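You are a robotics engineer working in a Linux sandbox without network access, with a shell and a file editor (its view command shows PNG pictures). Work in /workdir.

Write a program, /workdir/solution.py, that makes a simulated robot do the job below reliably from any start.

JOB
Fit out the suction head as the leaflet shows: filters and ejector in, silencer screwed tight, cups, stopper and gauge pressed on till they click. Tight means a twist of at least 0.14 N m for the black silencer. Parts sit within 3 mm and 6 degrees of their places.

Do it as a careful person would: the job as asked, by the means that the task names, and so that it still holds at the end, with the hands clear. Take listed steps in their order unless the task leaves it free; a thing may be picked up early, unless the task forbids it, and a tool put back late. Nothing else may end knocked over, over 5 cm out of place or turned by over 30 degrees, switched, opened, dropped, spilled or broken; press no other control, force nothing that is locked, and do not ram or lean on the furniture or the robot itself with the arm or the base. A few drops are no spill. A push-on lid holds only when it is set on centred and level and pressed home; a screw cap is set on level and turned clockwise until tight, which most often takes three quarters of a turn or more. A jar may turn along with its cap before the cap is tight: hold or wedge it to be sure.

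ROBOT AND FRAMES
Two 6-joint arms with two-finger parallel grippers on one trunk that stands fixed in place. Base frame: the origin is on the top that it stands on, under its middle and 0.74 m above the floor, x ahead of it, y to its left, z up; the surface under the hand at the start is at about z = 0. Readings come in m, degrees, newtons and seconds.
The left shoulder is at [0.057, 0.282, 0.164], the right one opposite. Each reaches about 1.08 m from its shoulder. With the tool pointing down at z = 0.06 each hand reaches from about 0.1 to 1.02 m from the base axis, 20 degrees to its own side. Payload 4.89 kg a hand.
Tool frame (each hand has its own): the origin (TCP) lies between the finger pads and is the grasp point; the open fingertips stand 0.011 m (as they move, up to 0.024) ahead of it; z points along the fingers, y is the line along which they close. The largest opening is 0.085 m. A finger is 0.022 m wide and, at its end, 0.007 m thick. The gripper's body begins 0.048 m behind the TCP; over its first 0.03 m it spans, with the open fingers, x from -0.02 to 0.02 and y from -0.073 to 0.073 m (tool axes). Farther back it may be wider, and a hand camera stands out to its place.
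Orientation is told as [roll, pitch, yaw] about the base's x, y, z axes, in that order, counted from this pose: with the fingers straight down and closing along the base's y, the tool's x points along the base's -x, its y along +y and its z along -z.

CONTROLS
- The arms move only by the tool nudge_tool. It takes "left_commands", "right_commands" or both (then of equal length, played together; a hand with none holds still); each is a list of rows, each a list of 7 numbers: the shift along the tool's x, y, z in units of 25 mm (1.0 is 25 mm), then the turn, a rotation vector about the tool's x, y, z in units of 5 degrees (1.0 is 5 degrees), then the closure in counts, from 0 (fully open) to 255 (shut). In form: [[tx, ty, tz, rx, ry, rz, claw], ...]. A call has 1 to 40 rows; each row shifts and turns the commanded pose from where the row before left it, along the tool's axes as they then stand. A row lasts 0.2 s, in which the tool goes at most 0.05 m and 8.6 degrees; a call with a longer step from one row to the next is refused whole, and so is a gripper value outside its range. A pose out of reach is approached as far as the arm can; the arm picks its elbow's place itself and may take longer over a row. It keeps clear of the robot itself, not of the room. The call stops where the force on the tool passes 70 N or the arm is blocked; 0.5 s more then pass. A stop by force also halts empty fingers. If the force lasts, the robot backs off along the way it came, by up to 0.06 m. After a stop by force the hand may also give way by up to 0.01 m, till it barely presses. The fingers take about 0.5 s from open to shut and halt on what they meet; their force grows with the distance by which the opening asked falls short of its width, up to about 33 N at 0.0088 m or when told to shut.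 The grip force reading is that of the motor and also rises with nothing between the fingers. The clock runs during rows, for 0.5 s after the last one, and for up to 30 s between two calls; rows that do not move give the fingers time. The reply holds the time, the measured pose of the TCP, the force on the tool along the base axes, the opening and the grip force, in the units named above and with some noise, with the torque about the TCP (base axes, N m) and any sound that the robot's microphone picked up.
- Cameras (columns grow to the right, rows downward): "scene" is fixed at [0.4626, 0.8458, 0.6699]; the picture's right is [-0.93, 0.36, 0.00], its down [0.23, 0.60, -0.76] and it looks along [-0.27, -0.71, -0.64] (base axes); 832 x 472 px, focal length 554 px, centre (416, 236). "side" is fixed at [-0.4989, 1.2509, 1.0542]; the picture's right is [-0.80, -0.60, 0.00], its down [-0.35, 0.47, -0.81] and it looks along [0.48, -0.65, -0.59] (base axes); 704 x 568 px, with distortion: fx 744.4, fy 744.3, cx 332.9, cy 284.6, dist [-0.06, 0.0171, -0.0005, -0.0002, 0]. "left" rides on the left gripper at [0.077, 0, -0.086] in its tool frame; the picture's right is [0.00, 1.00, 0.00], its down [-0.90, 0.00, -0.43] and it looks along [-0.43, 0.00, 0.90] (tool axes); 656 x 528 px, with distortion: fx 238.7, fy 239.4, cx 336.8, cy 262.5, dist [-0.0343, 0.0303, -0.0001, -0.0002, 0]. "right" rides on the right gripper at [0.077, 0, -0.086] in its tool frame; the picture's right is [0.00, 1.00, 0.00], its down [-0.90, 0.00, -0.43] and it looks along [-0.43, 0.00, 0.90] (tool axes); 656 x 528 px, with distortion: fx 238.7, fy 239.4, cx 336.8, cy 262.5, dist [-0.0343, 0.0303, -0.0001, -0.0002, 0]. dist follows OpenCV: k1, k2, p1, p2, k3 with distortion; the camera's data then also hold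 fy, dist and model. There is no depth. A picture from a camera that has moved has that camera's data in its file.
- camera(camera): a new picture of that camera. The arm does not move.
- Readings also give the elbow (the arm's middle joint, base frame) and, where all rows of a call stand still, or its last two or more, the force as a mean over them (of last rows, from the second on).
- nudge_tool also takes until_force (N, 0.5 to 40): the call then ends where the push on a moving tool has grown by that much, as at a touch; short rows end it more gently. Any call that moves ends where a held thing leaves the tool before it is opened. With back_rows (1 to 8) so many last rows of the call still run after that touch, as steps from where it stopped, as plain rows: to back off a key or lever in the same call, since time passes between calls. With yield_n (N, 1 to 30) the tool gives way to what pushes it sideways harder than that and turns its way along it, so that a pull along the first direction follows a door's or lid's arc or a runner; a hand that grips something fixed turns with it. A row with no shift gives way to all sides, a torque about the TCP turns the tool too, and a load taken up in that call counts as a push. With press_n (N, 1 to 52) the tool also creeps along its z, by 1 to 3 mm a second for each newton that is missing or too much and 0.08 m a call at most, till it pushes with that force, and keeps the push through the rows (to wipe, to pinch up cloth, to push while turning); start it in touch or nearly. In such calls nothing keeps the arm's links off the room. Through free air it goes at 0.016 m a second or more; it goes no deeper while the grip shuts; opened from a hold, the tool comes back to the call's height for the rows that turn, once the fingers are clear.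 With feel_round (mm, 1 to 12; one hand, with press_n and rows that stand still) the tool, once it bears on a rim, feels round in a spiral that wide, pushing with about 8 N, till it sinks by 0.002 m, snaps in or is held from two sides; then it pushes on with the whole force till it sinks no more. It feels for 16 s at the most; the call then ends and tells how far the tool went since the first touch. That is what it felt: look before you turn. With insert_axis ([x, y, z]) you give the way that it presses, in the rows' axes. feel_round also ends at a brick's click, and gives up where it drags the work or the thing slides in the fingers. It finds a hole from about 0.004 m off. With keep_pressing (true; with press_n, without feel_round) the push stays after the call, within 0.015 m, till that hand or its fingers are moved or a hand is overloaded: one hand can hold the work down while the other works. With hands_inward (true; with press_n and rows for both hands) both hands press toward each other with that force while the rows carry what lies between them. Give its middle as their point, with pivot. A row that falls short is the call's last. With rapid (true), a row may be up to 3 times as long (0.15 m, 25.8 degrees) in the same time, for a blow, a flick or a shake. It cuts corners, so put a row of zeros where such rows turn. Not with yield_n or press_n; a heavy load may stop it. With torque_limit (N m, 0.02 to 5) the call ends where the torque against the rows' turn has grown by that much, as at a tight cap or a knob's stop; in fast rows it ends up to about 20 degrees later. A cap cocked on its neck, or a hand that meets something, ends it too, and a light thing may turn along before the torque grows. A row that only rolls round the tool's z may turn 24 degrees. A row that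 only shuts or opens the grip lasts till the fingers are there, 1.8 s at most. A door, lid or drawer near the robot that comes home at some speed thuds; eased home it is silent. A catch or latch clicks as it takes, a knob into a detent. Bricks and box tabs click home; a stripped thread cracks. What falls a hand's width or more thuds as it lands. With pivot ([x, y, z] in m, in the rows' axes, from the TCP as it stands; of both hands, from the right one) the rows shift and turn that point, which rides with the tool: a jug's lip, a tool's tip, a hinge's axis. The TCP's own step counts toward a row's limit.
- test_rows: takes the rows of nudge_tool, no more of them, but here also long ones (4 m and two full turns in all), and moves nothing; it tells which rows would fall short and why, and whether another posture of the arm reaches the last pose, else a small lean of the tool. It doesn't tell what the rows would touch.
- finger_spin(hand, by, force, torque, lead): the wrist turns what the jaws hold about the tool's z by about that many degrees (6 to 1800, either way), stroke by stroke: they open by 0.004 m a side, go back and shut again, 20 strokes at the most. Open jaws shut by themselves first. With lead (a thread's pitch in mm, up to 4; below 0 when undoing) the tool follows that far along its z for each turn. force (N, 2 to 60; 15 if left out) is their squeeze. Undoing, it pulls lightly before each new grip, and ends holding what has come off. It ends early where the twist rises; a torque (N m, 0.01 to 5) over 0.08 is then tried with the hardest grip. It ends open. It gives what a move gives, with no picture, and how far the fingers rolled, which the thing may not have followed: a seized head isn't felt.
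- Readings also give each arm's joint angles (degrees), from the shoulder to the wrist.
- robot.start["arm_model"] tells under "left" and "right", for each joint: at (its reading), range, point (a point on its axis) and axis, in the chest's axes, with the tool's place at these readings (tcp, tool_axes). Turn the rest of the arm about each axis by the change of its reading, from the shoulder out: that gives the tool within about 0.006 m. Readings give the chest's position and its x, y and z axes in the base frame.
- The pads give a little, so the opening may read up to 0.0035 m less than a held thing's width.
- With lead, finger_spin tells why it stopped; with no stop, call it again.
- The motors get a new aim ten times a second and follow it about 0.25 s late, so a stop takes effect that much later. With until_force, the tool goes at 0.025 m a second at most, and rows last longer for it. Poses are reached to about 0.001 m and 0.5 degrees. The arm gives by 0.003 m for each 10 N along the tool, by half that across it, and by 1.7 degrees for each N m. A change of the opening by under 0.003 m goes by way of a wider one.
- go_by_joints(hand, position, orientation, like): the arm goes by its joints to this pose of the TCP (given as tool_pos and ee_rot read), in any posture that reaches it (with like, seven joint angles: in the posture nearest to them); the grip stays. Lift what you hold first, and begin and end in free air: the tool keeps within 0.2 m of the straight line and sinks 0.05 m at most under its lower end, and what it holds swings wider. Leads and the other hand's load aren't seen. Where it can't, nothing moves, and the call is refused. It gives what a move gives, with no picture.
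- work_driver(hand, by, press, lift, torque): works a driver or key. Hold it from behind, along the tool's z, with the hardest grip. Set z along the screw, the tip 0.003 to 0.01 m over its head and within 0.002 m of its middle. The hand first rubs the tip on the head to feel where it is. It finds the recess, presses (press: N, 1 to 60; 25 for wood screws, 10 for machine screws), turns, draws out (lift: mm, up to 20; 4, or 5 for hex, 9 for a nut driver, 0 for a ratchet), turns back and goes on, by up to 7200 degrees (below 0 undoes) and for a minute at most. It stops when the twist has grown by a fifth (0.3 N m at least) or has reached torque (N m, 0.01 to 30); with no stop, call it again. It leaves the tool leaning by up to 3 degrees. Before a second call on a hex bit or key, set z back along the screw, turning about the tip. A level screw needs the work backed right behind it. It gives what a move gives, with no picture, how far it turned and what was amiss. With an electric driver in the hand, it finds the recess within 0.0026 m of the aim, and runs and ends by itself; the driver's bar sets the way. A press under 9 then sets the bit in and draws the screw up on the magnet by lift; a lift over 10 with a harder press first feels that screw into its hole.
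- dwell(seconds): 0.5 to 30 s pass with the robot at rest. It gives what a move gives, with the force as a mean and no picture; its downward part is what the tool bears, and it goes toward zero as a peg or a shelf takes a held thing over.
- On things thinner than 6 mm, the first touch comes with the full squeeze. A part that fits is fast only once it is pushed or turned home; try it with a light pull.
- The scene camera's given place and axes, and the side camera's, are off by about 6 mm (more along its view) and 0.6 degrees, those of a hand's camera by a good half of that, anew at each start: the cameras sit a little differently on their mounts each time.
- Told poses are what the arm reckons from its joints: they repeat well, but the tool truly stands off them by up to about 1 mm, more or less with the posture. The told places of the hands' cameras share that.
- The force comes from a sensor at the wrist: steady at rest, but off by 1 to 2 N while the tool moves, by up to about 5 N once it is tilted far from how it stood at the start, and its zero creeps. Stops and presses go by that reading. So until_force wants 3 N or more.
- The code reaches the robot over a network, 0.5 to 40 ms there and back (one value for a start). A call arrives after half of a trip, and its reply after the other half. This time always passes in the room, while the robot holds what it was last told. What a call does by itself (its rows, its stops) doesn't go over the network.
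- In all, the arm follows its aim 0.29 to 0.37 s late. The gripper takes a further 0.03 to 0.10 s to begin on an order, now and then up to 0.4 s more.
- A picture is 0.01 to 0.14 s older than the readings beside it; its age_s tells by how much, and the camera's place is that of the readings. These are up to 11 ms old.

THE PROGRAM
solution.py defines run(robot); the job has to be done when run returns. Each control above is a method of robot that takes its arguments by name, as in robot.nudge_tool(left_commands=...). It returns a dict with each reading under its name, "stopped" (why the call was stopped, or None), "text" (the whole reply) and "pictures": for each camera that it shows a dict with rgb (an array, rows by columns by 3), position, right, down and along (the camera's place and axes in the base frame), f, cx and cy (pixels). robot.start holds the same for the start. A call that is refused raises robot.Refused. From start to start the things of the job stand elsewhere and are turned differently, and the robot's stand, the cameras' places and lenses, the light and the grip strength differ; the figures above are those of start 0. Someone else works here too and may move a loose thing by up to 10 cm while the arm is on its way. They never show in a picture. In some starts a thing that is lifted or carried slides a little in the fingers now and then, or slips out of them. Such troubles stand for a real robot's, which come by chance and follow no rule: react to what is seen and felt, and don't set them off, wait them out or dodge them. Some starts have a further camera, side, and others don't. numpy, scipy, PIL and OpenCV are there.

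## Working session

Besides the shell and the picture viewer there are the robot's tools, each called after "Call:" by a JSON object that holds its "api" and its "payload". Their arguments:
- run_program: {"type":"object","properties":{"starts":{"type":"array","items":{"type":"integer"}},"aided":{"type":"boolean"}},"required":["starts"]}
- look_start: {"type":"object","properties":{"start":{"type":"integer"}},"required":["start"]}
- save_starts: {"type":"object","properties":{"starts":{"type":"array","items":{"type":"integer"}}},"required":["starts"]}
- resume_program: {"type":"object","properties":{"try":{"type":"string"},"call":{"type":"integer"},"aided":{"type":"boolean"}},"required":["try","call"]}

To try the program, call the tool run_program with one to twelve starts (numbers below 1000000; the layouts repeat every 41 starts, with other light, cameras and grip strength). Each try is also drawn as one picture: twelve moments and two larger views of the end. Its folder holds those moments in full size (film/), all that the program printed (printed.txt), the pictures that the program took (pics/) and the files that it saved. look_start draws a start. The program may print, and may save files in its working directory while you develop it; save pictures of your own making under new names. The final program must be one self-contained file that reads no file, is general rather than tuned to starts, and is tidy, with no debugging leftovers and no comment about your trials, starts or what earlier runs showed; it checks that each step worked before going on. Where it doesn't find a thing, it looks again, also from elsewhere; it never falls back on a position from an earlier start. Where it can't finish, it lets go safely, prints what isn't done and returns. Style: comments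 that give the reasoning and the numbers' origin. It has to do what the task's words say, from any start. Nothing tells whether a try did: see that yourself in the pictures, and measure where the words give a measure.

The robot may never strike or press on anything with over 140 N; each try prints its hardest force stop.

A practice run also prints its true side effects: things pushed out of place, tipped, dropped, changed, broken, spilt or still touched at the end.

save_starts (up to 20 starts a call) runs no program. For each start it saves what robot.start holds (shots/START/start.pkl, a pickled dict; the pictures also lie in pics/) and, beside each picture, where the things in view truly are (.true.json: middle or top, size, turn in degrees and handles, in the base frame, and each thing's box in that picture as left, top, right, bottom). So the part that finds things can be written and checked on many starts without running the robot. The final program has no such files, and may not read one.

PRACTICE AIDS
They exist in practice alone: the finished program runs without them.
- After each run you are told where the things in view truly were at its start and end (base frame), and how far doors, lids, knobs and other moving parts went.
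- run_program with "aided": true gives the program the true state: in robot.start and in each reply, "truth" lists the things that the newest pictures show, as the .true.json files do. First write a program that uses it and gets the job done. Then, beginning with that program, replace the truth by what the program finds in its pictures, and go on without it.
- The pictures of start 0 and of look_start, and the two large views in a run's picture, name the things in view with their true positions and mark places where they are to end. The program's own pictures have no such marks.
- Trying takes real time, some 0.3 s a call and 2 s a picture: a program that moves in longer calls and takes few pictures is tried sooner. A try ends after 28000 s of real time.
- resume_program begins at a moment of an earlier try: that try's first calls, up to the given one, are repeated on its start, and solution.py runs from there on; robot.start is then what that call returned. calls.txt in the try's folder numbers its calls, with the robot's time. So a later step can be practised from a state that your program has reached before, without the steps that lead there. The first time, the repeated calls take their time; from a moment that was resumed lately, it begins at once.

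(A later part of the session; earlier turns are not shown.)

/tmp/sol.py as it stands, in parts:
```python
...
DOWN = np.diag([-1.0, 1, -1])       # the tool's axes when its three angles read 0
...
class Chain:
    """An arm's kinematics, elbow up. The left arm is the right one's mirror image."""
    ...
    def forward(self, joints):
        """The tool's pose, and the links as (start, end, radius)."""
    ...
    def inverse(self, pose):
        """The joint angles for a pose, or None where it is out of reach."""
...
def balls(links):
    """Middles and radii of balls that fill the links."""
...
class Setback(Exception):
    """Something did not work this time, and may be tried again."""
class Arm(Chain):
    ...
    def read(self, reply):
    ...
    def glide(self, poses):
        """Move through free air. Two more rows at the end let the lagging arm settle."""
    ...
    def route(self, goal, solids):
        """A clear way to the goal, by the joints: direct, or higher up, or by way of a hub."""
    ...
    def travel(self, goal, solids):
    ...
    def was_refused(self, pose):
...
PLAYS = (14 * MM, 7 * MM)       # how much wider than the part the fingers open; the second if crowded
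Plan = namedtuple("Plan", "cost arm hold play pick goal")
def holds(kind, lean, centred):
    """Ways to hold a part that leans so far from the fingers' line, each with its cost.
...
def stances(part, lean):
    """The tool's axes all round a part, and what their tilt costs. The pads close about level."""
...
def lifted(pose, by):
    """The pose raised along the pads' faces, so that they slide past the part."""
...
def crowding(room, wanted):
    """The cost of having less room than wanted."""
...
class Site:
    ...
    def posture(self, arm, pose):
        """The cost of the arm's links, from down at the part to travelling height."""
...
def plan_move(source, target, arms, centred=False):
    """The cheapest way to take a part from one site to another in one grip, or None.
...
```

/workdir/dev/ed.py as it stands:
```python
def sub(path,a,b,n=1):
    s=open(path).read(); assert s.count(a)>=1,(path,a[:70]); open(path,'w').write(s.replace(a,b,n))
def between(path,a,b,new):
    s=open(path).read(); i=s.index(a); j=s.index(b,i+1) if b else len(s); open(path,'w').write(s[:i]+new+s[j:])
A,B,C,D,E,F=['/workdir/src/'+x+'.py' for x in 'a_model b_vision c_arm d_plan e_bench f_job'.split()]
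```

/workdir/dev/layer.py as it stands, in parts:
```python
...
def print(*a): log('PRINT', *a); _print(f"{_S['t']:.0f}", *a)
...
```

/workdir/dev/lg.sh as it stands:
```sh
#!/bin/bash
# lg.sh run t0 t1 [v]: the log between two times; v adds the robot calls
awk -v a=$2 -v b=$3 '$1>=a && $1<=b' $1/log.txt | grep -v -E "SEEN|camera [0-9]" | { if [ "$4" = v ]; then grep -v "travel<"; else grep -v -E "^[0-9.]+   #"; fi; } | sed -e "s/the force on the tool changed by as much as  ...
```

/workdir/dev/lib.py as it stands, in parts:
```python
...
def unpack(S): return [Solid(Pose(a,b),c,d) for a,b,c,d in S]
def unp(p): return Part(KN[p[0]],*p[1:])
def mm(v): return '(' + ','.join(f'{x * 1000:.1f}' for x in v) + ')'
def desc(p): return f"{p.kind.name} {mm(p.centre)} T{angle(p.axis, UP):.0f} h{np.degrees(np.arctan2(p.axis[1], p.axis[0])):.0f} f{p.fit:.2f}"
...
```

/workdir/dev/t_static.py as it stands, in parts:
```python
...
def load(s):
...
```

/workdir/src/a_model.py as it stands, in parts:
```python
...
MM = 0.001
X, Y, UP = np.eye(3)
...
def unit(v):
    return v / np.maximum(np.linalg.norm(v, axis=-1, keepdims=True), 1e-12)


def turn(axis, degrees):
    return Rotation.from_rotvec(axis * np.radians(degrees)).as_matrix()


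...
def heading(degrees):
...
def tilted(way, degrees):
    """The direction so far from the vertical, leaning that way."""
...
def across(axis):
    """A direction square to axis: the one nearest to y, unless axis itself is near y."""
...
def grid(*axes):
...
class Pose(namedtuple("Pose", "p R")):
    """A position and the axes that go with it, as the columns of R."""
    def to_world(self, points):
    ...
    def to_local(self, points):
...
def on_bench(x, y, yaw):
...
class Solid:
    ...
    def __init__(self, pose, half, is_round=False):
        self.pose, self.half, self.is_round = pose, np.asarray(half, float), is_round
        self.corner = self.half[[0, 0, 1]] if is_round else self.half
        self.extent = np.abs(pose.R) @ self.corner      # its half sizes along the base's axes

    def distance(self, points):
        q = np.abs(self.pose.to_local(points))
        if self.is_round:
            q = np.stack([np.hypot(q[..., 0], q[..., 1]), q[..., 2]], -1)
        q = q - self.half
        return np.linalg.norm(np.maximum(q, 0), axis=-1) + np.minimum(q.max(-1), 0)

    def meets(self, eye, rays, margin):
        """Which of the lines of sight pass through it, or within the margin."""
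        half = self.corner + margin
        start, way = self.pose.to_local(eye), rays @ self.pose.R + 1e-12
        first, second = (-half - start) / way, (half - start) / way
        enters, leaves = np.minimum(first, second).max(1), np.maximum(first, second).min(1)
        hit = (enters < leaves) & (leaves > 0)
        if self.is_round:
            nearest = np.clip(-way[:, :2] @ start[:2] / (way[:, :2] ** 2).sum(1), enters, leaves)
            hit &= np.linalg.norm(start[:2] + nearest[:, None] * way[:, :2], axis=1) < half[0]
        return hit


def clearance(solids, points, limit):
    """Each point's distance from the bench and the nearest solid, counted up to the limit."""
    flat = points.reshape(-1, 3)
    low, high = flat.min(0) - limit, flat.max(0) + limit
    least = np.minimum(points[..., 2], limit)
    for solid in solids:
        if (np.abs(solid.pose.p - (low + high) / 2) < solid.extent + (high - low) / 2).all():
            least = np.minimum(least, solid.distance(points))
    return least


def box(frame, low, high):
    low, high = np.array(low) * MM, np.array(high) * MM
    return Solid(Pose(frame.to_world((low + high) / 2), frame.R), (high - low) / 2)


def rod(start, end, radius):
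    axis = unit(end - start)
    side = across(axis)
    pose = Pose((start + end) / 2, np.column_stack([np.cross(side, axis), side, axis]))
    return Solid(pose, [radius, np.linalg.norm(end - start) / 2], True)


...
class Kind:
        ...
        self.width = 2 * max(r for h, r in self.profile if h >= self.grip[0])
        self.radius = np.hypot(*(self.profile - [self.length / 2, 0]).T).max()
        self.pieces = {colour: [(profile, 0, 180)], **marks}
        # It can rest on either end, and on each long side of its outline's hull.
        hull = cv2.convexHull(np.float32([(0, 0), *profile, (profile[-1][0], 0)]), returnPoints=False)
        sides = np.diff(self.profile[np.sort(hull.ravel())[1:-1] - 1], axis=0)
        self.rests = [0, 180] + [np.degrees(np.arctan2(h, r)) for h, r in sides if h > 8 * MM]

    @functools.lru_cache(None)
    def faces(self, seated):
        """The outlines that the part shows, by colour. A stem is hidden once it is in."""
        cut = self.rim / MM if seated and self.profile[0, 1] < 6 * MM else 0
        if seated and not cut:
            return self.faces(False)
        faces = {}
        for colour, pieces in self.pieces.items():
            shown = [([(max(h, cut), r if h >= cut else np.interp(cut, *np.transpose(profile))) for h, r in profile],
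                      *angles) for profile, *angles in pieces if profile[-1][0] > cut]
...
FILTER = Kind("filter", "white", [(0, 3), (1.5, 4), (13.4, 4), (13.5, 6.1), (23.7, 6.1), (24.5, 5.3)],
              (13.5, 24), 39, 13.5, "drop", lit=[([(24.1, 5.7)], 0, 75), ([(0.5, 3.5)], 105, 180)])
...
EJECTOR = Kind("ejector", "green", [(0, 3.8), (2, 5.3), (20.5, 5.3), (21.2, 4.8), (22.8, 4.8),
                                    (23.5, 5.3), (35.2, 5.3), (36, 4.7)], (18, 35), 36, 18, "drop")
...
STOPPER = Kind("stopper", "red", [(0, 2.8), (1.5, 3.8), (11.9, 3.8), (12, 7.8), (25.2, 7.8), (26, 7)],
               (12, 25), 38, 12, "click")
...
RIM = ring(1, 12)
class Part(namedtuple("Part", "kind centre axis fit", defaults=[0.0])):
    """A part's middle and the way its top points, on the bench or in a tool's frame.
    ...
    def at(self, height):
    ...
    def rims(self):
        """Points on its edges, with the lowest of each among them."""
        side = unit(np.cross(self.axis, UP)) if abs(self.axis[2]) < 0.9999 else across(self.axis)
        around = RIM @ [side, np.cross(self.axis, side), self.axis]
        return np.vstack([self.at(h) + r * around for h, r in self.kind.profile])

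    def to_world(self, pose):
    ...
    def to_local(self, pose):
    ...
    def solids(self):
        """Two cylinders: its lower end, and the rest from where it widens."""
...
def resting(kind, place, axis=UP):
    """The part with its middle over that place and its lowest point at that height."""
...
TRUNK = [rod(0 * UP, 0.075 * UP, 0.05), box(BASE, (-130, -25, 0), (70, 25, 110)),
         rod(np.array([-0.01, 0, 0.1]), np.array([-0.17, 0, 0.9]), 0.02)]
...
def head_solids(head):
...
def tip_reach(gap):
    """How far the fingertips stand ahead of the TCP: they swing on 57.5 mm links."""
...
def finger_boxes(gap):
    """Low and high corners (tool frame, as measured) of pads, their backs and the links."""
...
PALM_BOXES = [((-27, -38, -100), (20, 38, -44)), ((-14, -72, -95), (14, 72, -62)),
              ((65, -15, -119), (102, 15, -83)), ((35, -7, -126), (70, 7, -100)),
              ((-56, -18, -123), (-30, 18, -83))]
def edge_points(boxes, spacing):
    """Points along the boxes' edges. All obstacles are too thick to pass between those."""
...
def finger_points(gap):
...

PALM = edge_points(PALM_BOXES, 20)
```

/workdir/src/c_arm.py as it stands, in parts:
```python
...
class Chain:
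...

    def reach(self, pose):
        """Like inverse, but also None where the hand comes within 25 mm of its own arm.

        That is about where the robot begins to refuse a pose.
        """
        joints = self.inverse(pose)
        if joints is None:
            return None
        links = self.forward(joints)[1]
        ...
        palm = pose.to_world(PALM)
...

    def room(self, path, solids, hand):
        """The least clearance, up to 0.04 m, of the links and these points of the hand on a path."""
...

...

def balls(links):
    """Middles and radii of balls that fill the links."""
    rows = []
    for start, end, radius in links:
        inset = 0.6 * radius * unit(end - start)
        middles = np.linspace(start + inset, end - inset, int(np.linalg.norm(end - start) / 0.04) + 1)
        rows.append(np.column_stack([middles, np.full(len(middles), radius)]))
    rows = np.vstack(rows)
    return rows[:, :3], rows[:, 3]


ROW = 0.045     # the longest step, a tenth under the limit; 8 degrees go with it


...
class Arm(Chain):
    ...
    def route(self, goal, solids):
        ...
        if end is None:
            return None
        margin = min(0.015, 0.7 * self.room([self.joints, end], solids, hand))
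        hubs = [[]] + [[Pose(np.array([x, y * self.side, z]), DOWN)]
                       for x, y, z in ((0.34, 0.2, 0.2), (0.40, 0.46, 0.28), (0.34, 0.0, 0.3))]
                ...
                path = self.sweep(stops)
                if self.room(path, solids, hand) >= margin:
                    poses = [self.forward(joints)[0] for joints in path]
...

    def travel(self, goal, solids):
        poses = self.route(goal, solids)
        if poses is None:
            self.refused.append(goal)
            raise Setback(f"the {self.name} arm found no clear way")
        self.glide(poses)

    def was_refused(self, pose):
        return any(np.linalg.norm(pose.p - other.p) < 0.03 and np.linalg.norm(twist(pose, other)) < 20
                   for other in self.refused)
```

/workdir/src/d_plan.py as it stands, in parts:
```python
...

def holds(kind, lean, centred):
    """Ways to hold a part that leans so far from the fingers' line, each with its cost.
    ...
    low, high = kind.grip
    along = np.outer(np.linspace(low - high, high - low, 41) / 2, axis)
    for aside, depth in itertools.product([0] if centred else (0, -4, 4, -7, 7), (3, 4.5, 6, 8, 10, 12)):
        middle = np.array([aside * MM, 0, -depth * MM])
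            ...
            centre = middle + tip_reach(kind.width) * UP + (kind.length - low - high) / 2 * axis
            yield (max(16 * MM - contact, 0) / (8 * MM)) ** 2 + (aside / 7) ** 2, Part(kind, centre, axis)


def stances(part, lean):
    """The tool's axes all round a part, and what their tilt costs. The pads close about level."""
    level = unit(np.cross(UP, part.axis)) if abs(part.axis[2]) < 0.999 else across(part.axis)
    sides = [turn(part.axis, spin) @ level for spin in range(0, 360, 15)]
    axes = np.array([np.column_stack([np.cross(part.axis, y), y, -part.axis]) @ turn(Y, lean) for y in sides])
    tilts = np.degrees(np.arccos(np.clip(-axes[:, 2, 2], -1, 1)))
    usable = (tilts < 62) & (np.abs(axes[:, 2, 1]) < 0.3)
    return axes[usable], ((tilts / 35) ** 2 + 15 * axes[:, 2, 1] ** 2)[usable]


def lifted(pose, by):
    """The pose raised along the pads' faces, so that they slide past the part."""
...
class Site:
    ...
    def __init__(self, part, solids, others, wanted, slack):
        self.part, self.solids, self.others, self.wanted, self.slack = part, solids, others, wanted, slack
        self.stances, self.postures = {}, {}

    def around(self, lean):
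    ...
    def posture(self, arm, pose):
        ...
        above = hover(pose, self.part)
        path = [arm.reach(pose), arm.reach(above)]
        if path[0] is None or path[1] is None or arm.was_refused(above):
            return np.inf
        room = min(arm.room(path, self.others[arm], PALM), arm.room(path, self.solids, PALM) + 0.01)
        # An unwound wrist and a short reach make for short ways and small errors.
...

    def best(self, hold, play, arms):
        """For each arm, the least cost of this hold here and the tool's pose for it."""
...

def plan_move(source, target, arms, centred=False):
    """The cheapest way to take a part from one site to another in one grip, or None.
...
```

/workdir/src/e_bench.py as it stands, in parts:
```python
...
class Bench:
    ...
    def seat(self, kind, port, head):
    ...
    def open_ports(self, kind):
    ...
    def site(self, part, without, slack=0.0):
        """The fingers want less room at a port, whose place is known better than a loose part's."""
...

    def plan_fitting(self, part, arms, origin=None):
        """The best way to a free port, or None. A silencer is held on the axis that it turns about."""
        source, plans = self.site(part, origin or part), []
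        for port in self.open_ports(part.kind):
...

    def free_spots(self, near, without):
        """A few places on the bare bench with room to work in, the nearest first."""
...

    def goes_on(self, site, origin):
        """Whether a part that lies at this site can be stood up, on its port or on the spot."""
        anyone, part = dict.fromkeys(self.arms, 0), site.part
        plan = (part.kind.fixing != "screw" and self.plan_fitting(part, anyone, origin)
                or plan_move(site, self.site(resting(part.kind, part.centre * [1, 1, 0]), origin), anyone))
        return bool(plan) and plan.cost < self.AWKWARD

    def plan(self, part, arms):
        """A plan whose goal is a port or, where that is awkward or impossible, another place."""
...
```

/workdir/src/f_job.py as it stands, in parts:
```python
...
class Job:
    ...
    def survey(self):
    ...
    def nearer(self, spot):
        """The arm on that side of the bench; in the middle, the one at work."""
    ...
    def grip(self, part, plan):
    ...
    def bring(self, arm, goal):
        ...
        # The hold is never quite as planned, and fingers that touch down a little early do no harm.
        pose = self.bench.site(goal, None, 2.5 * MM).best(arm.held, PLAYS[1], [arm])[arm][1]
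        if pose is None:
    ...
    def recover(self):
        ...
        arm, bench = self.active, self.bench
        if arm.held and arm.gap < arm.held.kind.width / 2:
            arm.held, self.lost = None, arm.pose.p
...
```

```bash
cd /workdir; W=260 dev/lg.sh runs/012_start6 572 640 v; grep -n "TEST" runs/012_start*/log.txt | cut -c1-330 | head; echo; W=230 dev/lg.sh runs/012_start0 645 662 v
```

```text
577.6 INSP large cup (139.8,305.0,16.5) T0 h0 f0.74 err(0.8,0.0,-0.5) trueT0
577.6 PLAN left cost6.9 lean60 hold(-6.1,0.0,22.3) play14 goal 8
577.6   TEST left hand would fall short: row 14, 15 (row 14: the arm would meet the robot's body; short by 0.003 m and 4.0 degrees; another posture of the arm reaches the last pose)
577.6   TEST left hand would fall short: row 15, 16 (row 15: the arm would meet the robot's body; short by 0.006 m and 7.0 degrees; another posture of the arm reaches the last pose)
594.1 PRINT Setback: the left arm was stopped on its way.
594.1 CAND large cup (139.8,305.0,16.5) T0 h0 f0.74
594.1   TEST left hand would fall short: row 2, 3, 4, 5, 6, 7, 8, 9 (row 2: the arm would meet the robot's body; short by 0.004 m and 2.0 degrees; another posture of the arm reaches the last pose)
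606.3 INSP large cup (139.8,304.9,16.5) T0 h0 f0.74 err(0.8,-0.1,-0.5) trueT0
606.3 PLAN left cost6.9 lean60 hold(-6.1,0.0,14.8) play14 goal 8
606.3   TEST left hand would fall short: row 13, 14, 15 (row 13: the arm would meet the robot's body; short by 0.006 m and 7.0 degrees; another posture of the arm reaches the last pose)
606.3   TEST left hand would fall short: row 12, 13, 14, 15 (row 12: the arm would meet the robot's body; short by 0.005 m and 6.0 degrees; another posture of the arm reaches the last pose)
606.3   TEST left hand would fall short: row 22, 23, 24 (row 22: the arm would meet the robot's body; short by 0.026 m and 0.0 degrees; another posture of the arm reaches the last pose)
627.4   #369 feel<grip<do_steps l n12 {'until_force': 5} (150.0,305.6,28.4) [0.4, 59.9, 0.3] F [-1.4, -0.1, -0.8] gap48.6   
629.3   #370 set_fingers<grip<do_steps l n1  (150.0,305.6,28.4) [0.4, 59.8, 0.4] F [-1.7, 0.0, -1.0] gap34.3   
631.0   #371 slide<do_steps l n8  (149.5,305.6,92.6) [-0.5, 60.0, -0.4] F [-1.3, -0.6, -3.1] gap34.3  {'left hand out of reach, approached as far as the arm can': "row 4 (row 4: the arm would meet the robot's body; short by 0.003 m and 0.0 degrees)"} 
631.0 PRINT Setback: the left arm was stopped on its way.
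632.1   #372 feel<recover<do_steps l n11 {'until_force': 20} (149.5,305.6,92.7) [-0.5, 60.0, -0.4] F [-1.5, -0.3, -3.5] gap34.3  {'left hand out of reach, approached as far as the arm can': "row 1 (row 1: the arm would meet the robot's body; short by 0.004 m a
635.0 HOLD large cup kept f0.90 was err(0.6,0.6,0.0) trueT0 T0 seen err(1.4,0.8,1.9) T1 gap34.3
638.1   #376 slide<set_down<recover l n6  (327.1,226.6,52.8) [0.4, 59.8, 45.4] F [-0.2, 1.7, -0.4] gap34.3   
runs/012_start0/log.txt:487:871.5   TEST right hand would fall short: row 4, 5, 6, 7, 8, 9, 10, 11, 12, 13, 14, 15, 16, 17, 18, 19, 20, 21, 22, 23 (row 4: the arm would meet the robot's body; short by 0.006 m and 15.0 degrees; another posture of the arm reaches the last pose)
runs/012_start0/log.txt:557:1108.0   TEST left hand would fall short: row 18, 19, 20, 21, 22, 23 (row 18: the arm would meet the robot's body; short by 0.008 m and 18.0 degrees; another posture of the arm reaches the last pose)
runs/012_start6/log.txt:351:577.6   TEST left hand would fall short: row 14, 15 (row 14: the arm would meet the robot's body; short by 0.003 m and 4.0 degrees; another posture of the arm reaches the last pose)
runs/012_start6/log.txt:352:577.6   TEST left hand would fall short: row 15, 16 (row 15: the arm would meet the robot's body; short by 0.006 m and 7.0 degrees; another posture of the arm reaches the last pose)
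runs/012_start6/log.txt:356:594.1   TEST left hand would fall short: row 2, 3, 4, 5, 6, 7, 8, 9 (row 2: the arm would meet the robot's body; short by 0.004 m and 2.0 degrees; another posture of the arm reaches the last pose)
runs/012_start6/log.txt:363:606.3   TEST left hand would fall short: row 13, 14, 15 (row 13: the arm would meet the robot's body; short by 0.006 m and 7.0 degrees; another posture of the arm reaches the last pose)
runs/012_start6/log.txt:364:606.3   TEST left hand would fall short: row 12, 13, 14, 15 (row 12: the arm would meet the robot's body; short by 0.005 m and 6.0 degrees; another posture of the arm reaches the last pose)
runs/012_start6/log.txt:365:606.3   TEST left hand would fall short: row 22, 23, 24 (row 22: the arm would meet the robot's body; short by 0.026 m and 0.0 degrees; another posture of the arm reaches the last pose)

645.4 HOLD large cup TAKEN f0.92 was err(-0.5,0.6,-0.3) trueT1 T1 seen err(-2.3,1.1,2.4) T4 gap33.9
647.6   #401 slide<insert l n4  (315.8,162.2,107.0) [-0.5, 3.5, -30.0] F [0.0, 0.0, -0.1] gap33.9   
650.4   #402 feel<insert<do_steps l n18 {'until_force': 4} (315.9,162.3,89.4) [0.0, 3.6, -30.4] F [-0.2, 0.4, 0.1] gap33.9 row11 TOUCH
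654.0   #403 insert<do_steps l n5 {'press_n': 12, 'feel_round': 4} (316.2,162.4,80.3) [0.0, 3.8, -30.5] F [-0.9, 0.7, 1.4] gap33.9 row5 it sank and bears again, or is held from two sides; the commanded pose is now th {'the left to
656.0   #404 feel<fasten<insert l n13 {'until_force': 15} (316.2,162.5,80.2) [0.0, 3.8, -30.5] F [-0.7, 0.7, 1.4] gap33.9 row7 TOUCH
657.3   #405 set_fingers<let_go<fasten<insert l n1  (316.2,162.4,80.1) [0.0, 3.8, -30.5] F [-0.2, 0.4, -0.1] gap40.3   
659.1   #406 slide<let_go<fasten<insert l n5  (316.0,162.5,136.0) [0.0, 3.8, -30.5] F [-0.2, 0.3, 0.0] gap40.3   
659.1 PRINT Setback: the large cup is not fast.
660.4   #407 feel<recover<do_steps l n2 {'until_force': 20} (315.8,162.9,139.8) [0.0, 3.8, -30.5] F [-0.1, 0.1, -0.4] gap40.3   
660.4 CAND large cup (313.1,163.8,57.5) T0 h0 f1.00
```

```bash
cd /workdir; awk '$1>=577 && $1<=634' runs/012_start6/log.txt | grep "#" | grep -v camera | sed -e 's/<fit_one//' | cut -c1-330; export OMP_NUM_THREADS=1; python - <<'E'
exec(open('dev/lib.py').read())
c=Chain(1)
for z in (0.0284,0.06,0.08,0.0926,0.11,0.14):
    pose=Pose(np.array([0.1495,0.3056,z]),turn(Y,60)@DOWN); j=c.inverse(pose); links=c.forward(j)[1]
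    own=[rod(*l) for l in links[:5]]; m,r=balls(links[5:]); palm=pose.to_world(PALM); f=pose.to_world(finger_points(0.034))
    print(z,np.round(j),[round(l.distance(palm).min()*1000) for l in own],[round(l.distance(f).min()*1000) for l in own],[round((l.distance(m)-r).min()*1000) for l in own[:4]],[round(t.distance(np.vstack([palm,f])).min()*1000) for t in TRUNK])
E
```

```text
577.6   #351 travel<go<pictures<look_at l n5  (229.7,266.3,93.9) [0.0, -0.1, -89.8] F [0.4, -0.4, -2.0] gap84.7   
594.1   #356 travel<go<grip l n26  (164.4,304.7,232.5) [0.1, 60.0, -0.1] F [-1.3, -0.3, -1.0] gap49.3 stopped in row 22 (left hand): the arm was blocked (arm near the robot's body); the commanded pose is now the   
603.2   #359 travel<go<pictures<look_at l n18  (138.9,227.8,121.6) [-0.1, -0.1, -90.1] F [0.3, 0.4, -1.0] gap84.7   
606.3   #362 travel<go<pictures<look_at l n5  (229.2,266.4,93.6) [-0.1, -0.1, -90.1] F [-0.7, 0.4, -1.2] gap85.1   
624.1   #368 travel<go<grip l n22  (149.5,303.8,79.8) [0.4, 59.9, 0.3] F [-0.9, 0.0, -1.2] gap48.6   
627.4   #369 feel<grip<do_steps l n12 {'until_force': 5} (150.0,305.6,28.4) [0.4, 59.9, 0.3] F [-1.4, -0.1, -0.8] gap48.6   
629.3   #370 set_fingers<grip<do_steps l n1  (150.0,305.6,28.4) [0.4, 59.8, 0.4] F [-1.7, 0.0, -1.0] gap34.3   
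631.0   #371 slide<do_steps l n8  (149.5,305.6,92.6) [-0.5, 60.0, -0.4] F [-1.3, -0.6, -3.1] gap34.3  {'left hand out of reach, approached as far as the arm can': "row 4 (row 4: the arm would meet the robot's body; short by 0.003 m and 0.0 degrees)"} 
632.1   #372 feel<recover<do_steps l n11 {'until_force': 20} (149.5,305.6,92.7) [-0.5, 60.0, -0.4] F [-1.5, -0.3, -3.5] gap34.3  {'left hand out of reach, approached as far as the arm can': "row 1 (row 1: the arm would meet the robot's body; short by 0.004 m and 0.0 degrees)"} 
0.0284 [ -4.   8. 144.  93.  93.  -2.] [83, 40, 45, 352, 117] [68, 77, 103, 454, 176] [125, 99, 108, 258] [252, 244, 291, 590, 32]
0.06 [ -4.   2. 143.  85.  93.  -2.] [78, 43, 45, 336, 117] [58, 54, 81, 433, 174] [125, 90, 98, 258] [253, 244, 288, 590, 32]
0.08 [ -4.  -1. 142.  80.  93.  -2.] [78, 49, 47, 326, 116] [49, 40, 66, 420, 173] [125, 87, 94, 259] [255, 244, 288, 590, 32]
0.0926 [ -4.  -3. 141.  77.  93.  -2.] [78, 50, 49, 320, 115] [48, 29, 57, 411, 172] [125, 86, 93, 259] [255, 245, 289, 591, 32]
0.11 [ -4.  -6. 139.  73.  93.  -2.] [78, 46, 53, 311, 113] [48, 16, 47, 399, 171] [125, 86, 93, 260] [257, 248, 289, 592, 33]
0.14 [ -4. -10. 137.  67.  93.  -2.] [78, 46, 54, 296, 110] [48, -2, 31, 379, 171] [125, 90, 96, 261] [263, 255, 292, 595, 43]
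```

```bash
cd /workdir; export OMP_NUM_THREADS=1; python - <<'E'
exec(open('dev/ed.py').read())
# ---- model: faster distances
sub(A,'''def turn(axis, degrees):''','''def cross(a, b):
    """For single vectors, where numpy's own is slow."""
    return np.array([a[1] * b[2] - a[2] * b[1], a[2] * b[0] - a[0] * b[2], a[0] * b[1] - a[1] * b[0]])


def turn(axis, degrees):''')
between(A,'''        self.extent = np.abs(pose.R)''','''    def meets(''','''        extent = np.abs(pose.R) @ self.corner
        self.bounds = np.array([pose.p - extent, pose.p + extent])

    def distance(self, points):
        x, y, z = np.abs(self.pose.to_local(points)).T
        offsets = [q - half for q, half in zip((np.sqrt(x * x + y * y), z) if self.is_round else (x, y, z), self.half)]
        outside = np.sqrt(sum(np.maximum(q, 0) ** 2 for q in offsets))
        return (outside + np.minimum(functools.reduce(np.maximum, offsets), 0)).T

''')
between(A,'''    flat = points.reshape(-1, 3)
    low, high''','''def box(''','''    flat = points.reshape(-1, 3).T.copy()
    least = np.minimum(flat[2], limit)
    bounds = np.reshape([solid.bounds for solid in solids], (-1, 2, 3)) + [[-limit], [limit]]
    for i in np.flatnonzero(((bounds[:, 0] < flat.max(1)) & (bounds[:, 1] > flat.min(1))).all(1)):
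        near = np.flatnonzero(((flat > bounds[i, 0, :, None]) & (flat < bounds[i, 1, :, None])).all(0))
        if len(near):
            least[near] = np.minimum(least[near], solids[i].distance(flat[:, near].T))
    return least.reshape(points.shape[:-1])


''')
sub(A,'np.column_stack([np.cross(side, axis), side, axis]))','np.array([cross(side, axis), side, axis]).T)')
sub(A,'''    return v / np.maximum(np.linalg.norm(v, axis=-1, keepdims=True), 1e-12)''','''    return v / np.sqrt((v * v).sum(-1, keepdims=True) + 1e-24)''')
sub(A,'''PALM = edge_points(PALM_BOXES, 20)''','''PALM = edge_points(PALM_BOXES, 20)
GRIPPER = np.vstack([PALM, edge_points(finger_boxes(0.06), 25), edge_points(finger_boxes(0.01)[:1], 25)])''')
sub(A,'''        side = unit(np.cross(self.axis, UP)) if abs(self.axis[2]) < 0.9999 else across(self.axis)
        around = RIM @ [side, np.cross(self.axis, side), self.axis]
        return np.vstack([self.at(h) + r * around for h, r in self.kind.profile])''','''        side = unit(cross(self.axis, UP)) if abs(self.axis[2]) < 0.9999 else across(self.axis)
        heights, radii = self.kind.profile.T[..., None, None]
        return (self.at(heights) + radii * (RIM @ [side, cross(self.axis, side), self.axis])).reshape(-1, 3)''')
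# ---- arm
s=open(C).read().replace('np.cross','cross'); open(C,'w').write(s)
between(C,'''    def reach(self, pose):''','''    def room(''','''    def leeway(self, joints):
        """By how much the hand keeps further than 30 mm from its own arm.

        That is about where the robot begins to refuse a pose. The forearm may be 15 mm nearer.
        """
        pose, links = self.forward(joints)
        hand, (middles, radii) = pose.to_world(GRIPPER), balls(links[5:])
        points, radii = np.vstack([hand, middles]), np.r_[np.zeros(len(hand)), radii]
        near = min((rod(*link).distance(points) - radii).min() for link in links[:3])
        return min(near, rod(*links[4]).distance(hand).min() + 0.015) - 0.03

    def reach(self, pose):
        """Like inverse, but also None where the hand comes too near its own arm."""
        joints = self.inverse(pose)
        return joints if joints is not None and self.leeway(joints) > 0 else None

''')
between(C,'''def balls(links):''','''ROW = ''','''def balls(links):
    """Middles and radii of balls that fill the links."""
    middles, radii = [], []
    for start, end, radius in links:
        length = np.sqrt((end - start) @ (end - start))
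        count = int(length / 0.04) + 1
        along = 0.6 * radius + (length - 1.2 * radius) * np.arange(count) / max(count - 1, 1)
        middles.append(start + along[:, None] * (end - start) / length)
        radii += [radius] * count
    return np.vstack(middles), np.array(radii)


''')
sub(C,'''        margin = min(0.015, 0.7 * self.room([self.joints, end], solids, hand))
''','''        # The way need not be clearer than its ends.
        margin = min(0.015, 0.7 * self.room([self.joints, end], solids, hand))
        leeway = min(0, self.leeway(self.joints), self.leeway(end)) - 2 * MM
''')
sub(C,'''                if self.room(path, solids, hand) >= margin:''','''                if self.room(path, solids, hand) >= margin and min(map(self.leeway, path)) > leeway:''')
between(C,'''    def travel(self''','''    def was_refused''','''    def travel(self, goal, solids):
        try:
            poses = self.route(goal, solids)
            if poses is None:
                raise Setback(f"the {self.name} arm found no clear way")
            self.glide(poses)
        except Setback:
            if not self.has_lost():
                self.refused.append(goal)
            raise

    def has_lost(self):
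        return self.held is not None and self.gap < self.held.kind.width / 2

''')
sub(F,'if arm.held and arm.gap < arm.held.kind.width / 2:','if arm.has_lost():')
# ---- planner
s=open(D).read().replace('np.cross','cross'); open(D,'w').write(s)
sub(D,'def holds(kind, lean, centred):','@functools.lru_cache(None)\ndef holds(kind, lean, centred):')
sub(D,'''    along = np.outer(np.linspace(low - high, high - low, 41) / 2, axis)
''','''    along, found = np.outer(np.linspace(low - high, high - low, 41) / 2, axis), []
''')
sub(D,'''            yield (max(16 * MM - contact, 0) / (8 * MM)) ** 2 + (aside / 7) ** 2, Part(kind, centre, axis)
''','''            found.append(((max(16 * MM - contact, 0) / (8 * MM)) ** 2 + (aside / 7) ** 2, Part(kind, centre, axis)))
    return found
''')
between(D,'''def stances(part, lean):''','''def lifted(''','''def stances(part, lean):
    """The tool's axes all round a part, and what their tilt costs. The pads close about level."""
    level = unit(cross(UP, part.axis)) if abs(part.axis[2]) < 0.999 else across(part.axis)
    frame = np.column_stack([cross(part.axis, level), level, -part.axis])
    axes = frame @ turn(-UP, np.arange(0, 360, 15)[:, None]) @ turn(Y, lean)
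    tilts = np.degrees(np.arccos(np.clip(-axes[:, 2, 2], -1, 1)))
    usable = (tilts < 62) & (np.abs(axes[:, 2, 1]) < 0.3)
    return axes[usable], ((tilts / 35) ** 2 + 15 * axes[:, 2, 1] ** 2)[usable]


''')
sub(D,'''        self.stances, self.postures = {}, {}
''','''        self.stances, self.postures, self.crowdings = {}, {}, {}
''')
between(D,'''        path = [arm.reach(pose), arm.reach(above)]''','''        room = min(''','''        path = [arm.inverse(pose), arm.inverse(above)]
        if path[0] is None or path[1] is None or arm.was_refused(above) or min(map(arm.leeway, path)) < 0:
            return np.inf
''')
between(D,'''    def best(self, hold, play, arms):''','''def plan_move(''','''    def crowded(self, hold, play, axes):
        """For each of the tool's axes, the cost of what stands near the fingers and the palm."""
        key = (*hold.centre, *hold.axis, play)
        if key not in self.crowdings:
            places, costs = self.part.centre - axes @ hold.centre, np.zeros(len(axes))
            for points, wanted in ((finger_points(hold.kind.width), self.wanted), (PALM, 0.015),
                                   (finger_points(hold.kind.width + play), self.wanted)):
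                free = np.isfinite(costs)
                if free.any():
                    points = places[free, None] + points @ axes[free].transpose(0, 2, 1)
                    room = clearance(self.solids, points, wanted).min(1) + self.slack
                    costs[free] = np.maximum(costs[free], crowding(room, wanted))
            self.crowdings[key] = costs
        return self.crowdings[key]

    def best(self, hold, play, arm, limit=np.inf):
        """The least cost of this hold here and the tool's pose for it, if that is under the limit."""
        lean, best = round(np.degrees(np.arctan2(hold.axis[0], -hold.axis[2])), 1), (np.inf, None)
        axes, costs = self.around(lean)
        if any(cost + self.postures.get((arm, lean, i), 0) < limit for i, cost in enumerate(costs)):
            costs = costs + self.crowded(hold, play, axes)
            for i in np.argsort(costs):
                if costs[i] + 0.1 < limit:      # the links cost at least that
                    pose = Pose(self.part.centre - axes[i] @ hold.centre, axes[i])
                    # Holds differ by too little to matter to the links, so those are checked once.
                    if (arm, lean, i) not in self.postures:
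                        self.postures[arm, lean, i] = self.posture(arm, pose)
                    if costs[i] + self.postures[arm, lean, i] < limit:
                        best = limit, _ = costs[i] + self.postures[arm, lean, i], pose
        return best


''')
between(D,'def plan_move(','','''def plan_move(source, target, arms, centred=False, limit=np.inf):
    """The cheapest way under the limit to take a part from one site to another in one grip, or None.

    arms gives each arm's own cost. Holds are tried in the order of the least they can cost.
    """
    options = []
    for lean in [0] if centred else range(-180, 180, 15):
        tilts = [site.around(lean)[1] for site in (source, target)]
        if len(tilts[0]) and len(tilts[1]):
            options += [(cost + tilts[0].min() + tilts[1].min(), cost, tilts[1].min(), hold)
                        for cost, hold in holds(source.part.kind, lean, centred)]
    best = Plan(limit, *[None] * 5)
    for least, cost, put_tilt, hold in sorted(options, key=lambda option: option[0]):
        if least + 1 > best.cost:       # the links and the crowding hardly ever cost less than 1
            break
        for arm, (extra, play) in itertools.product(arms, enumerate(PLAYS)):
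            total = cost + extra + arms[arm]
            pick_cost, pick = source.best(hold, play, arm, best.cost - total - put_tilt)
            if pick:
                total += pick_cost + target.best(hold, PLAYS[1], arm, best.cost - total - pick_cost)[0]
                if total < best.cost:
                    best = Plan(total, arm, hold, play, pick, target.part)
    return best if best.arm else None
''')
sub(F,'.best(arm.held, PLAYS[1], [arm])[arm][1]','.best(arm.held, PLAYS[1], arm)[1]',2)
between(E,'''    def goes_on(''','''    def plan(self''','''    def goes_on(self, site, origin):
        """Whether a part that lies at this site can be stood up, on the spot or on its port."""
        anyone, part = dict.fromkeys(self.arms, 0), site.part
        standing = self.site(resting(part.kind, part.centre * [1, 1, 0]), origin)
        return bool(plan_move(site, standing, anyone, limit=self.AWKWARD)
                    or self.plan_fitting(part, anyone, origin, self.AWKWARD))

''')
sub(E,'def plan_fitting(self, part, arms, origin=None):','def plan_fitting(self, part, arms, origin=None, limit=np.inf):')
between(E,'''        source, plans = self.site(part, origin or part), []''','''    def free_spots''','''        source, best = self.site(part, origin or part), None
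        for port in self.open_ports(part.kind):
            if limit > 5:       # anything cheaper is good enough
                target = self.site(self.seat(part.kind, port, self.head), origin or part)
                plan = plan_move(source, target, arms, part.kind.fixing == "screw", limit)
                if plan:
                    best, limit = plan._replace(goal=port), plan.cost
        return best

''')
E
python dev/t_prof.py 2>&1 | cut -c1-150
```

```text
filter (230.4,-284.1,18.3) T0 h0 f0.63 0.6 0.1 0.0 c3.75
filter (370.5,-329.6,12.2) T0 h0 f0.54 0.6 0.1 0.0 c4.21
filter (272.6,148.9,12.2) T0 h0 f0.52 0.4 0.1 0.0 c2.05
filter (250.4,-39.9,12.2) T0 h0 f0.40 0.3 0.0 0.0 c2.70
filter (61.3,-77.8,12.2) T0 h0 f0.34 0.5 0.1 0.0 c2.95
filter (381.8,143.1,12.2) T0 h0 f0.31 0.4 0.1 0.0 c2.11
Traceback (most recent call last):
  File "/workdir/dev/t_prof.py", line 8, in <module>
    t0=time.time(); plan=b.plan(p,dict.fromkeys(j.arms,0)); t1=time.time(); s=b.site(p,p,0.002); plan_move(s,s,dict.fromkeys(j.arms,0)); t2=time.time(
                                                                                                                                                      
AttributeError: 'NoneType' object has no attribute 'arm'
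```

```bash
cd /workdir; export OMP_NUM_THREADS=1; cat > dev/t_prof.py <<'E'
exec(open('/workdir/dev/lib.py').read())
import cProfile,pstats
class R: start=pickle.load(open('/workdir/shots/6/start.pkl','rb'))
S=pickle.load(open('runs/012_start6/survey.pkl','rb'))
j=Job(R); b=j.bench; b.head=Pose(*S['head']); b.screens=unpack(S['screens']); b.supports=unpack(S['sup']); b.loose=[unp(p) for p in S['loose']]
print(FILTER.rests, b.head.p)
pr=cProfile.Profile(); pr.enable()
for x,y,h in ((0.36,0.05,0),(0.30,0.05,0),(0.30,0.25,180),(0.30,0.25,90),(0.3,-0.5,0)):
    p=resting(FILTER,np.array([x,y,0]),tilted(heading(h),FILTER.rests[2]))
    t0=time.time(); plan=b.plan(p,dict.fromkeys(j.arms,0)); t1=time.time(); s=b.site(p,p,0.002); r=plan_move(s,s,dict.fromkeys(j.arms,0)); t2=time.time()
    print(desc(p),f'{t1-t0:.1f} {t2-t1:.1f}',r and round(r.cost,1),plan and (round(plan.cost,1),plan.arm.name,desc(plan.goal) if isinstance(plan.goal,Part) else plan.goal,mm(plan.hold.centre),np.round(plan.hold.axis,2)))
pr.disable(); pstats.Stats(pr).sort_stats('cumtime').print_stats(14)
E
python dev/t_prof.py 2>&1 | cut -c1-190
```

```text
[0, 180, np.float64(80.07375449334829), np.float64(90.0)] [0.18633749 0.0960661  0.        ]
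filter (360.0,50.0,5.8) T80 h0 f0.00 10.9 0.0 1.6 None
filter (300.0,50.0,5.8) T80 h0 f0.00 11.9 0.0 1.5 None
filter (300.0,250.0,5.8) T80 h180 f0.00 9.3 0.0 1.9 None
filter (300.0,250.0,5.8) T80 h90 f0.00 10.1 0.0 1.5 None
filter (300.0,-500.0,5.8) T80 h0 f0.00 3.9 0.0 2.0 None
         43201240 function calls (43189940 primitive calls) in 46.186 seconds

   Ordered by: cumulative time
   List reduced from 182 to 14 due to restriction <14>

   ncalls  tottime  percall  cumtime  percall filename:lineno(function)
        5    0.004    0.001   46.120    9.224 <string>:1417(plan)
        5    0.062    0.012   45.357    9.071 <string>:1390(plan_turning)
     1441    1.269    0.001   42.359    0.029 <string>:1250(plan_move)
      168    0.034    0.000   38.448    0.229 <string>:1410(goes_on)
  1107773    5.814    0.000   37.887    0.000 <string>:1233(best)
      173    0.060    0.000   25.300    0.146 <string>:1366(plan_fitting)
  1086268    4.640    0.000   19.603    0.000 <string>:1218(crowded)
   153794    4.969    0.000   15.201    0.000 <string>:112(clearance)
     4018    0.046    0.000    6.289    0.002 <string>:1207(posture)
   279161    2.072    0.000    4.531    0.000 <string>:93(distance)
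     1614    0.007    0.000    3.607    0.002 <string>:1361(site)
     5536    0.058    0.000    3.552    0.001 <string>:965(room)
  2904712    2.950    0.000    2.950    0.000 {method 'reduce' of 'numpy.ufunc' objects}
```

```bash
cd /workdir; export OMP_NUM_THREADS=1; cat > dev/t_lie.py <<'E'
exec(open('/workdir/dev/lib.py').read())
class R: start=pickle.load(open('/workdir/shots/6/start.pkl','rb'))
S=pickle.load(open('runs/012_start6/survey.pkl','rb'))
j=Job(R); b=j.bench; b.head=Pose(*S['head']); b.screens=unpack(S['screens'])[:2]; b.supports=head_solids(b.head); b.loose=[]
A0=dict.fromkeys(j.arms,0)
def pd(p): return 'None' if not p else f"{p.arm.name[0]} c{p.cost:.1f} L{np.degrees(np.arctan2(p.hold.axis[0],-p.hold.axis[2])):.0f} {mm(p.hold.centre)}"
for k in (FILTER,EJECTOR,STOPPER):
  print(k.name,np.round(k.rests))
  for h in range(0,360,45):
    p=resting(k,np.array([0.36,0.25,0]),tilted(heading(h),k.rests[2])); s=b.site(p,p); t0=time.time()
    print(h,pd(plan_move(s,b.site(resting(k,p.centre*[1,1,0]),p),A0)),'|',pd(b.plan_fitting(p,A0)),f'{time.time()-t0:.1f}')
E
python dev/t_lie.py
```

```text
filter [  0. 180.  80.  90.]
0 r c8.2 L45 (2.4,0.0,26.1) | None 0.2
45 l c6.9 L-30 (-3.8,0.0,27.1) | None 0.2
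90 l c6.9 L-30 (-3.8,0.0,27.1) | None 0.2
135 None | None 0.1
180 None | None 0.1
225 l c7.2 L-30 (-3.8,0.0,27.1) | None 0.3
270 l c6.9 L-30 (-3.8,0.0,27.1) | None 0.3
315 l c6.9 L-30 (-3.8,0.0,27.1) | None 0.3
ejector [  0. 180.  90.]
0 r c9.9 L60 (-0.4,0.0,25.7) | None 0.1
45 l c9.1 L60 (-0.4,0.0,25.7) | None 0.1
90 l c8.9 L60 (-0.4,0.0,25.7) | None 0.1
135 None | None 0.1
180 None | None 0.1
225 l c9.1 L60 (-0.4,0.0,25.7) | None 0.1
270 l c9.0 L60 (-0.4,0.0,25.7) | None 0.1
315 l c9.1 L60 (-0.4,0.0,25.7) | None 0.1
stopper [  0. 180.  69.  90.]
0 l c4.5 L-30 (-1.3,0.0,26.2) | l c6.7 L-30 (-1.3,0.0,26.2) 0.2
45 l c4.3 L45 (0.1,0.0,25.4) | l c6.2 L-15 (-5.6,0.0,26.8) 0.2
90 l c4.1 L45 (0.1,0.0,25.4) | l c6.2 L-15 (-5.6,0.0,26.8) 0.2
135 l c4.6 L60 (-4.8,0.0,24.2) | l c6.8 L60 (-11.8,0.0,24.2) 0.2
180 l c4.5 L60 (-4.8,0.0,24.2) | l c6.8 L60 (-11.8,0.0,24.2) 0.2
225 l c4.0 L45 (0.1,0.0,25.4) | l c6.7 L-15 (-5.6,0.0,26.8) 0.3
270 l c4.2 L45 (0.1,0.0,25.4) | l c6.2 L-15 (-5.6,0.0,26.8) 0.3
315 l c4.3 L45 (0.1,0.0,25.4) | l c6.2 L-15 (-5.6,0.0,26.8) 0.3
```

```bash
cd /workdir; export OMP_NUM_THREADS=1; cat > /tmp/t.py <<'E'
exec(open('/workdir/dev/lib.py').read())
class R: start=pickle.load(open('/workdir/shots/6/start.pkl','rb'))
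S=pickle.load(open('runs/012_start6/survey.pkl','rb'))
j=Job(R); b=j.bench; b.head=Pose(*S['head']); b.screens=unpack(S['screens']); b.supports=unpack(S['sup']); b.loose=[unp(p) for p in S['loose']]
A0=dict.fromkeys(j.arms,0)
def pd(p): return 'None' if not p else f"{p.arm.name[0]}{p.cost:.1f}L{np.degrees(np.arctan2(p.hold.axis[0],-p.hold.axis[2])):.0f}"
p=resting(FILTER,np.array([0.30,0.25,0]),tilted(heading(180),80))
sp=list(b.free_spots(p.centre,p)); print(np.round(sp,2))
for spot in sp:
    o=[]
    for h in range(0,360,45):
      for T in (80,90):
        q=resting(FILTER,spot,tilted(heading(h),T)); s=b.site(q,p)
        o.append(pd(plan_move(s,b.site(resting(FILTER,spot),p),A0)))
    print(spot[:2],o)
im=np.full((1400,800,3),255,np.uint8)
P=grid(np.arange(1400)*-0.001+0.7,np.arange(800)*0.001,[0.003])[:,[1,0,2]]
for z,c in ((0.003,200),(0.03,150),(0.1,80)):
    P[:,2]=z; im[(clearance(b.solids(),P,0.002)<0).reshape(1400,800)]=c
for s in sp: cv2.circle(im,(int(s[0]*1000),int(700-s[1]*1000)),8,(0,0,255),2)
cv2.imwrite('/tmp/a.png',cv2.resize(np.rot90(im).copy(),None,fx=0.7,fy=0.7))
E
python /tmp/t.py
```

```text
[[0.38 0.32 0.  ]
 [0.46 0.36 0.  ]
 [0.3  0.22 0.  ]
 [0.38 0.48 0.  ]
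 [0.46 0.44 0.  ]]
[0.38 0.32] ['None', 'None', 'None', 'None', 'None', 'None', 'None', 'None', 'None', 'None', 'None', 'None', 'None', 'None', 'None', 'None']
[0.46 0.36] ['None', 'None', 'l7.9L45', 'None', 'l6.8L-30', 'None', 'l7.4L45', 'None', 'None', 'None', 'None', 'None', 'None', 'None', 'None', 'None']
[0.3  0.22] ['None', 'None', 'None', 'None', 'None', 'None', 'None', 'None', 'None', 'None', 'None', 'None', 'None', 'None', 'None', 'None']
[0.38 0.48] ['l7.4L45', 'None', 'l6.8L-30', 'None', 'l6.8L-30', 'None', 'l6.8L-30', 'None', 'None', 'None', 'None', 'None', 'l7.2L45', 'None', 'l7.5L45', 'None']
[0.46 0.44] ['None', 'None', 'l7.9L45', 'None', 'l6.8L-30', 'None', 'l6.9L-30', 'None', 'None', 'None', 'l7.3L45', 'None', 'None', 'None', 'None', 'None']
```

View /tmp/a.png

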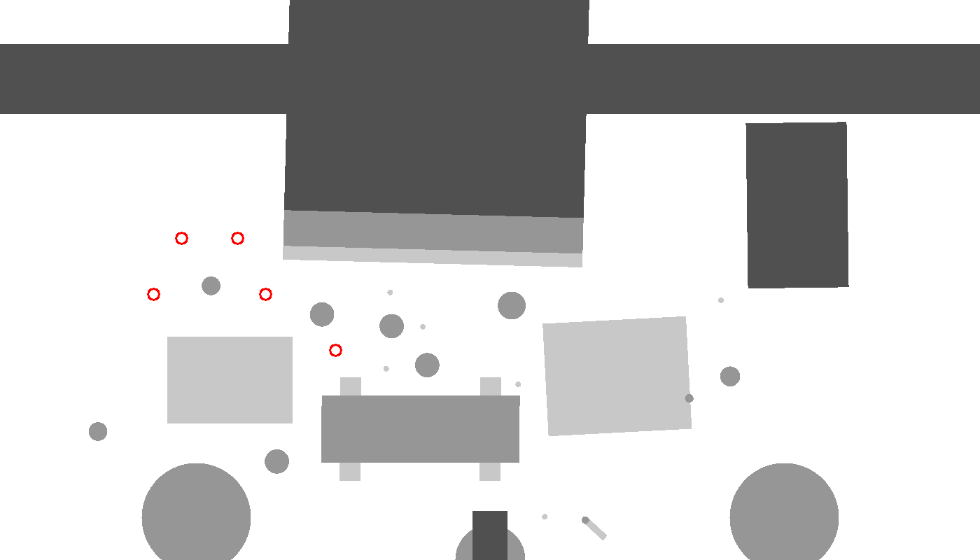

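```bash
cd /workdir; export OMP_NUM_THREADS=1; python - <<'E'
import glob,json
for s in range(31):
    T={}
    for f in glob.glob(f'shots/{s}/pics/*.true.json'):
        d=json.load(open(f)); d=d if isinstance(d,list) else d.get('things',d)
        for t in d:
            if t.get('tilt',0)>3: T[t['name'],tuple(t['centre'])]=t['tilt']
    if T: print(s,T)
E
cat > /tmp/t.py <<'E'
exec(open('/workdir/dev/lib.py').read())
class R: start=pickle.load(open('/workdir/shots/6/start.pkl','rb'))
j=Job(R); b=j.bench; b.head=on_bench(0.2,-0.2,0); b.screens=[]; b.supports=[]; b.loose=[]
p=resting(FILTER,np.array([0.42,0.3,0]),tilted(heading(0),90)); u=resting(FILTER,p.centre*[1,1,0]); s,t=b.site(p,p),b.site(u,p)
for L in (-52.5,-45,-37.5,-30,30,37.5,45,52.5,60):
    o=[]
    for c,h in holds(FILTER,L,False):
        a,bb=s.best(h,PLAYS[0],j.arms[0])[0],t.best(h,PLAYS[1],j.arms[0])[0]
        mid=h.at(FILTER.grip.mean())-tip_reach(FILTER.width)*UP
        if np.isfinite(a) or L in (45,-45) and abs(mid[0])>6*MM and mid[2]>-5*MM: o.append(f'{mm(mid[::2])} {c:.1f}+{a:.1f}+{bb:.1f} [{s.crowded(h,PLAYS[0],s.around(L)[0]).min():.1f}]')
    print(L,o)
E
python /tmp/t.py
```

```text
0 {('large suction cup', (0.29, 0.47, 0.016)): 85, ('small suction cup', (0.457, 0.255, 0.012)): 86}
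1 {('small suction cup', (0.272, 0.226, 0.012)): 86}
3 {('green ejector cartridge', (0.456, -0.18, 0.005)): 90}
4 {('white filter', (0.207, -0.112, 0.006)): 90, ('large suction cup', (0.37, 0.416, 0.016)): 85}
7 {('white filter', (0.251, -0.459, 0.006)): 90}
9 {('small suction cup', (0.312, 0.192, 0.012)): 86, ('large suction cup', (0.448, 0.312, 0.016)): 85, ('black silencer', (0.216, -0.274, 0.014)): 90}
11 {('white filter', (0.38, -0.169, 0.006)): 80}
12 {('vacuum gauge', (0.277, -0.114, 0.013)): 47}
14 {('green ejector cartridge', (0.417, -0.197, 0.005)): 90}
15 {('white filter', (0.213, 0.035, 0.012)): 20, ('white filter', (0.362, -0.029, 0.009)): 105, ('black silencer', (0.421, -0.018, 0.022)): 14}
16 {('large suction cup', (0.397, 0.066, 0.016)): 85, ('large suction cup', (0.413, 0.295, 0.016)): 85}
17 {('large suction cup', (0.415, 0.101, 0.016)): 85, ('red stopper', (0.383, -0.322, 0.019)): 180, ('vacuum gauge', (0.369, -0.284, 0.024)): 12}
18 {('black silencer', (0.45, -0.267, 0.022)): 14}
29 {('green ejector cartridge', (0.416, -0.358, 0.005)): 90, ('black silencer', (0.262, -0.139, 0.022)): 15}
-52.5 ['(-7.0,-3.0) 2.1+3.3+inf [2.0]']
-45 ['(-7.0,-3.0) 2.1+3.9+3.1 [2.1]', '(-7.0,-4.5) 1.7+inf+3.6 [inf]', '(7.0,-3.0) 1.8+inf+2.5 [inf]', '(7.0,-4.5) 1.7+inf+2.5 [inf]']
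-37.5 ['(-7.0,-3.0) 2.0+4.7+1.5 [2.1]']
-30 []
30 []
37.5 []
45 ['(-7.0,-3.0) 1.8+inf+1.8 [inf]', '(-7.0,-4.5) 1.7+inf+1.8 [inf]', '(7.0,-3.0) 2.1+inf+2.4 [2.1]', '(7.0,-4.5) 1.7+inf+2.9 [inf]']
52.5 []
60 []
```

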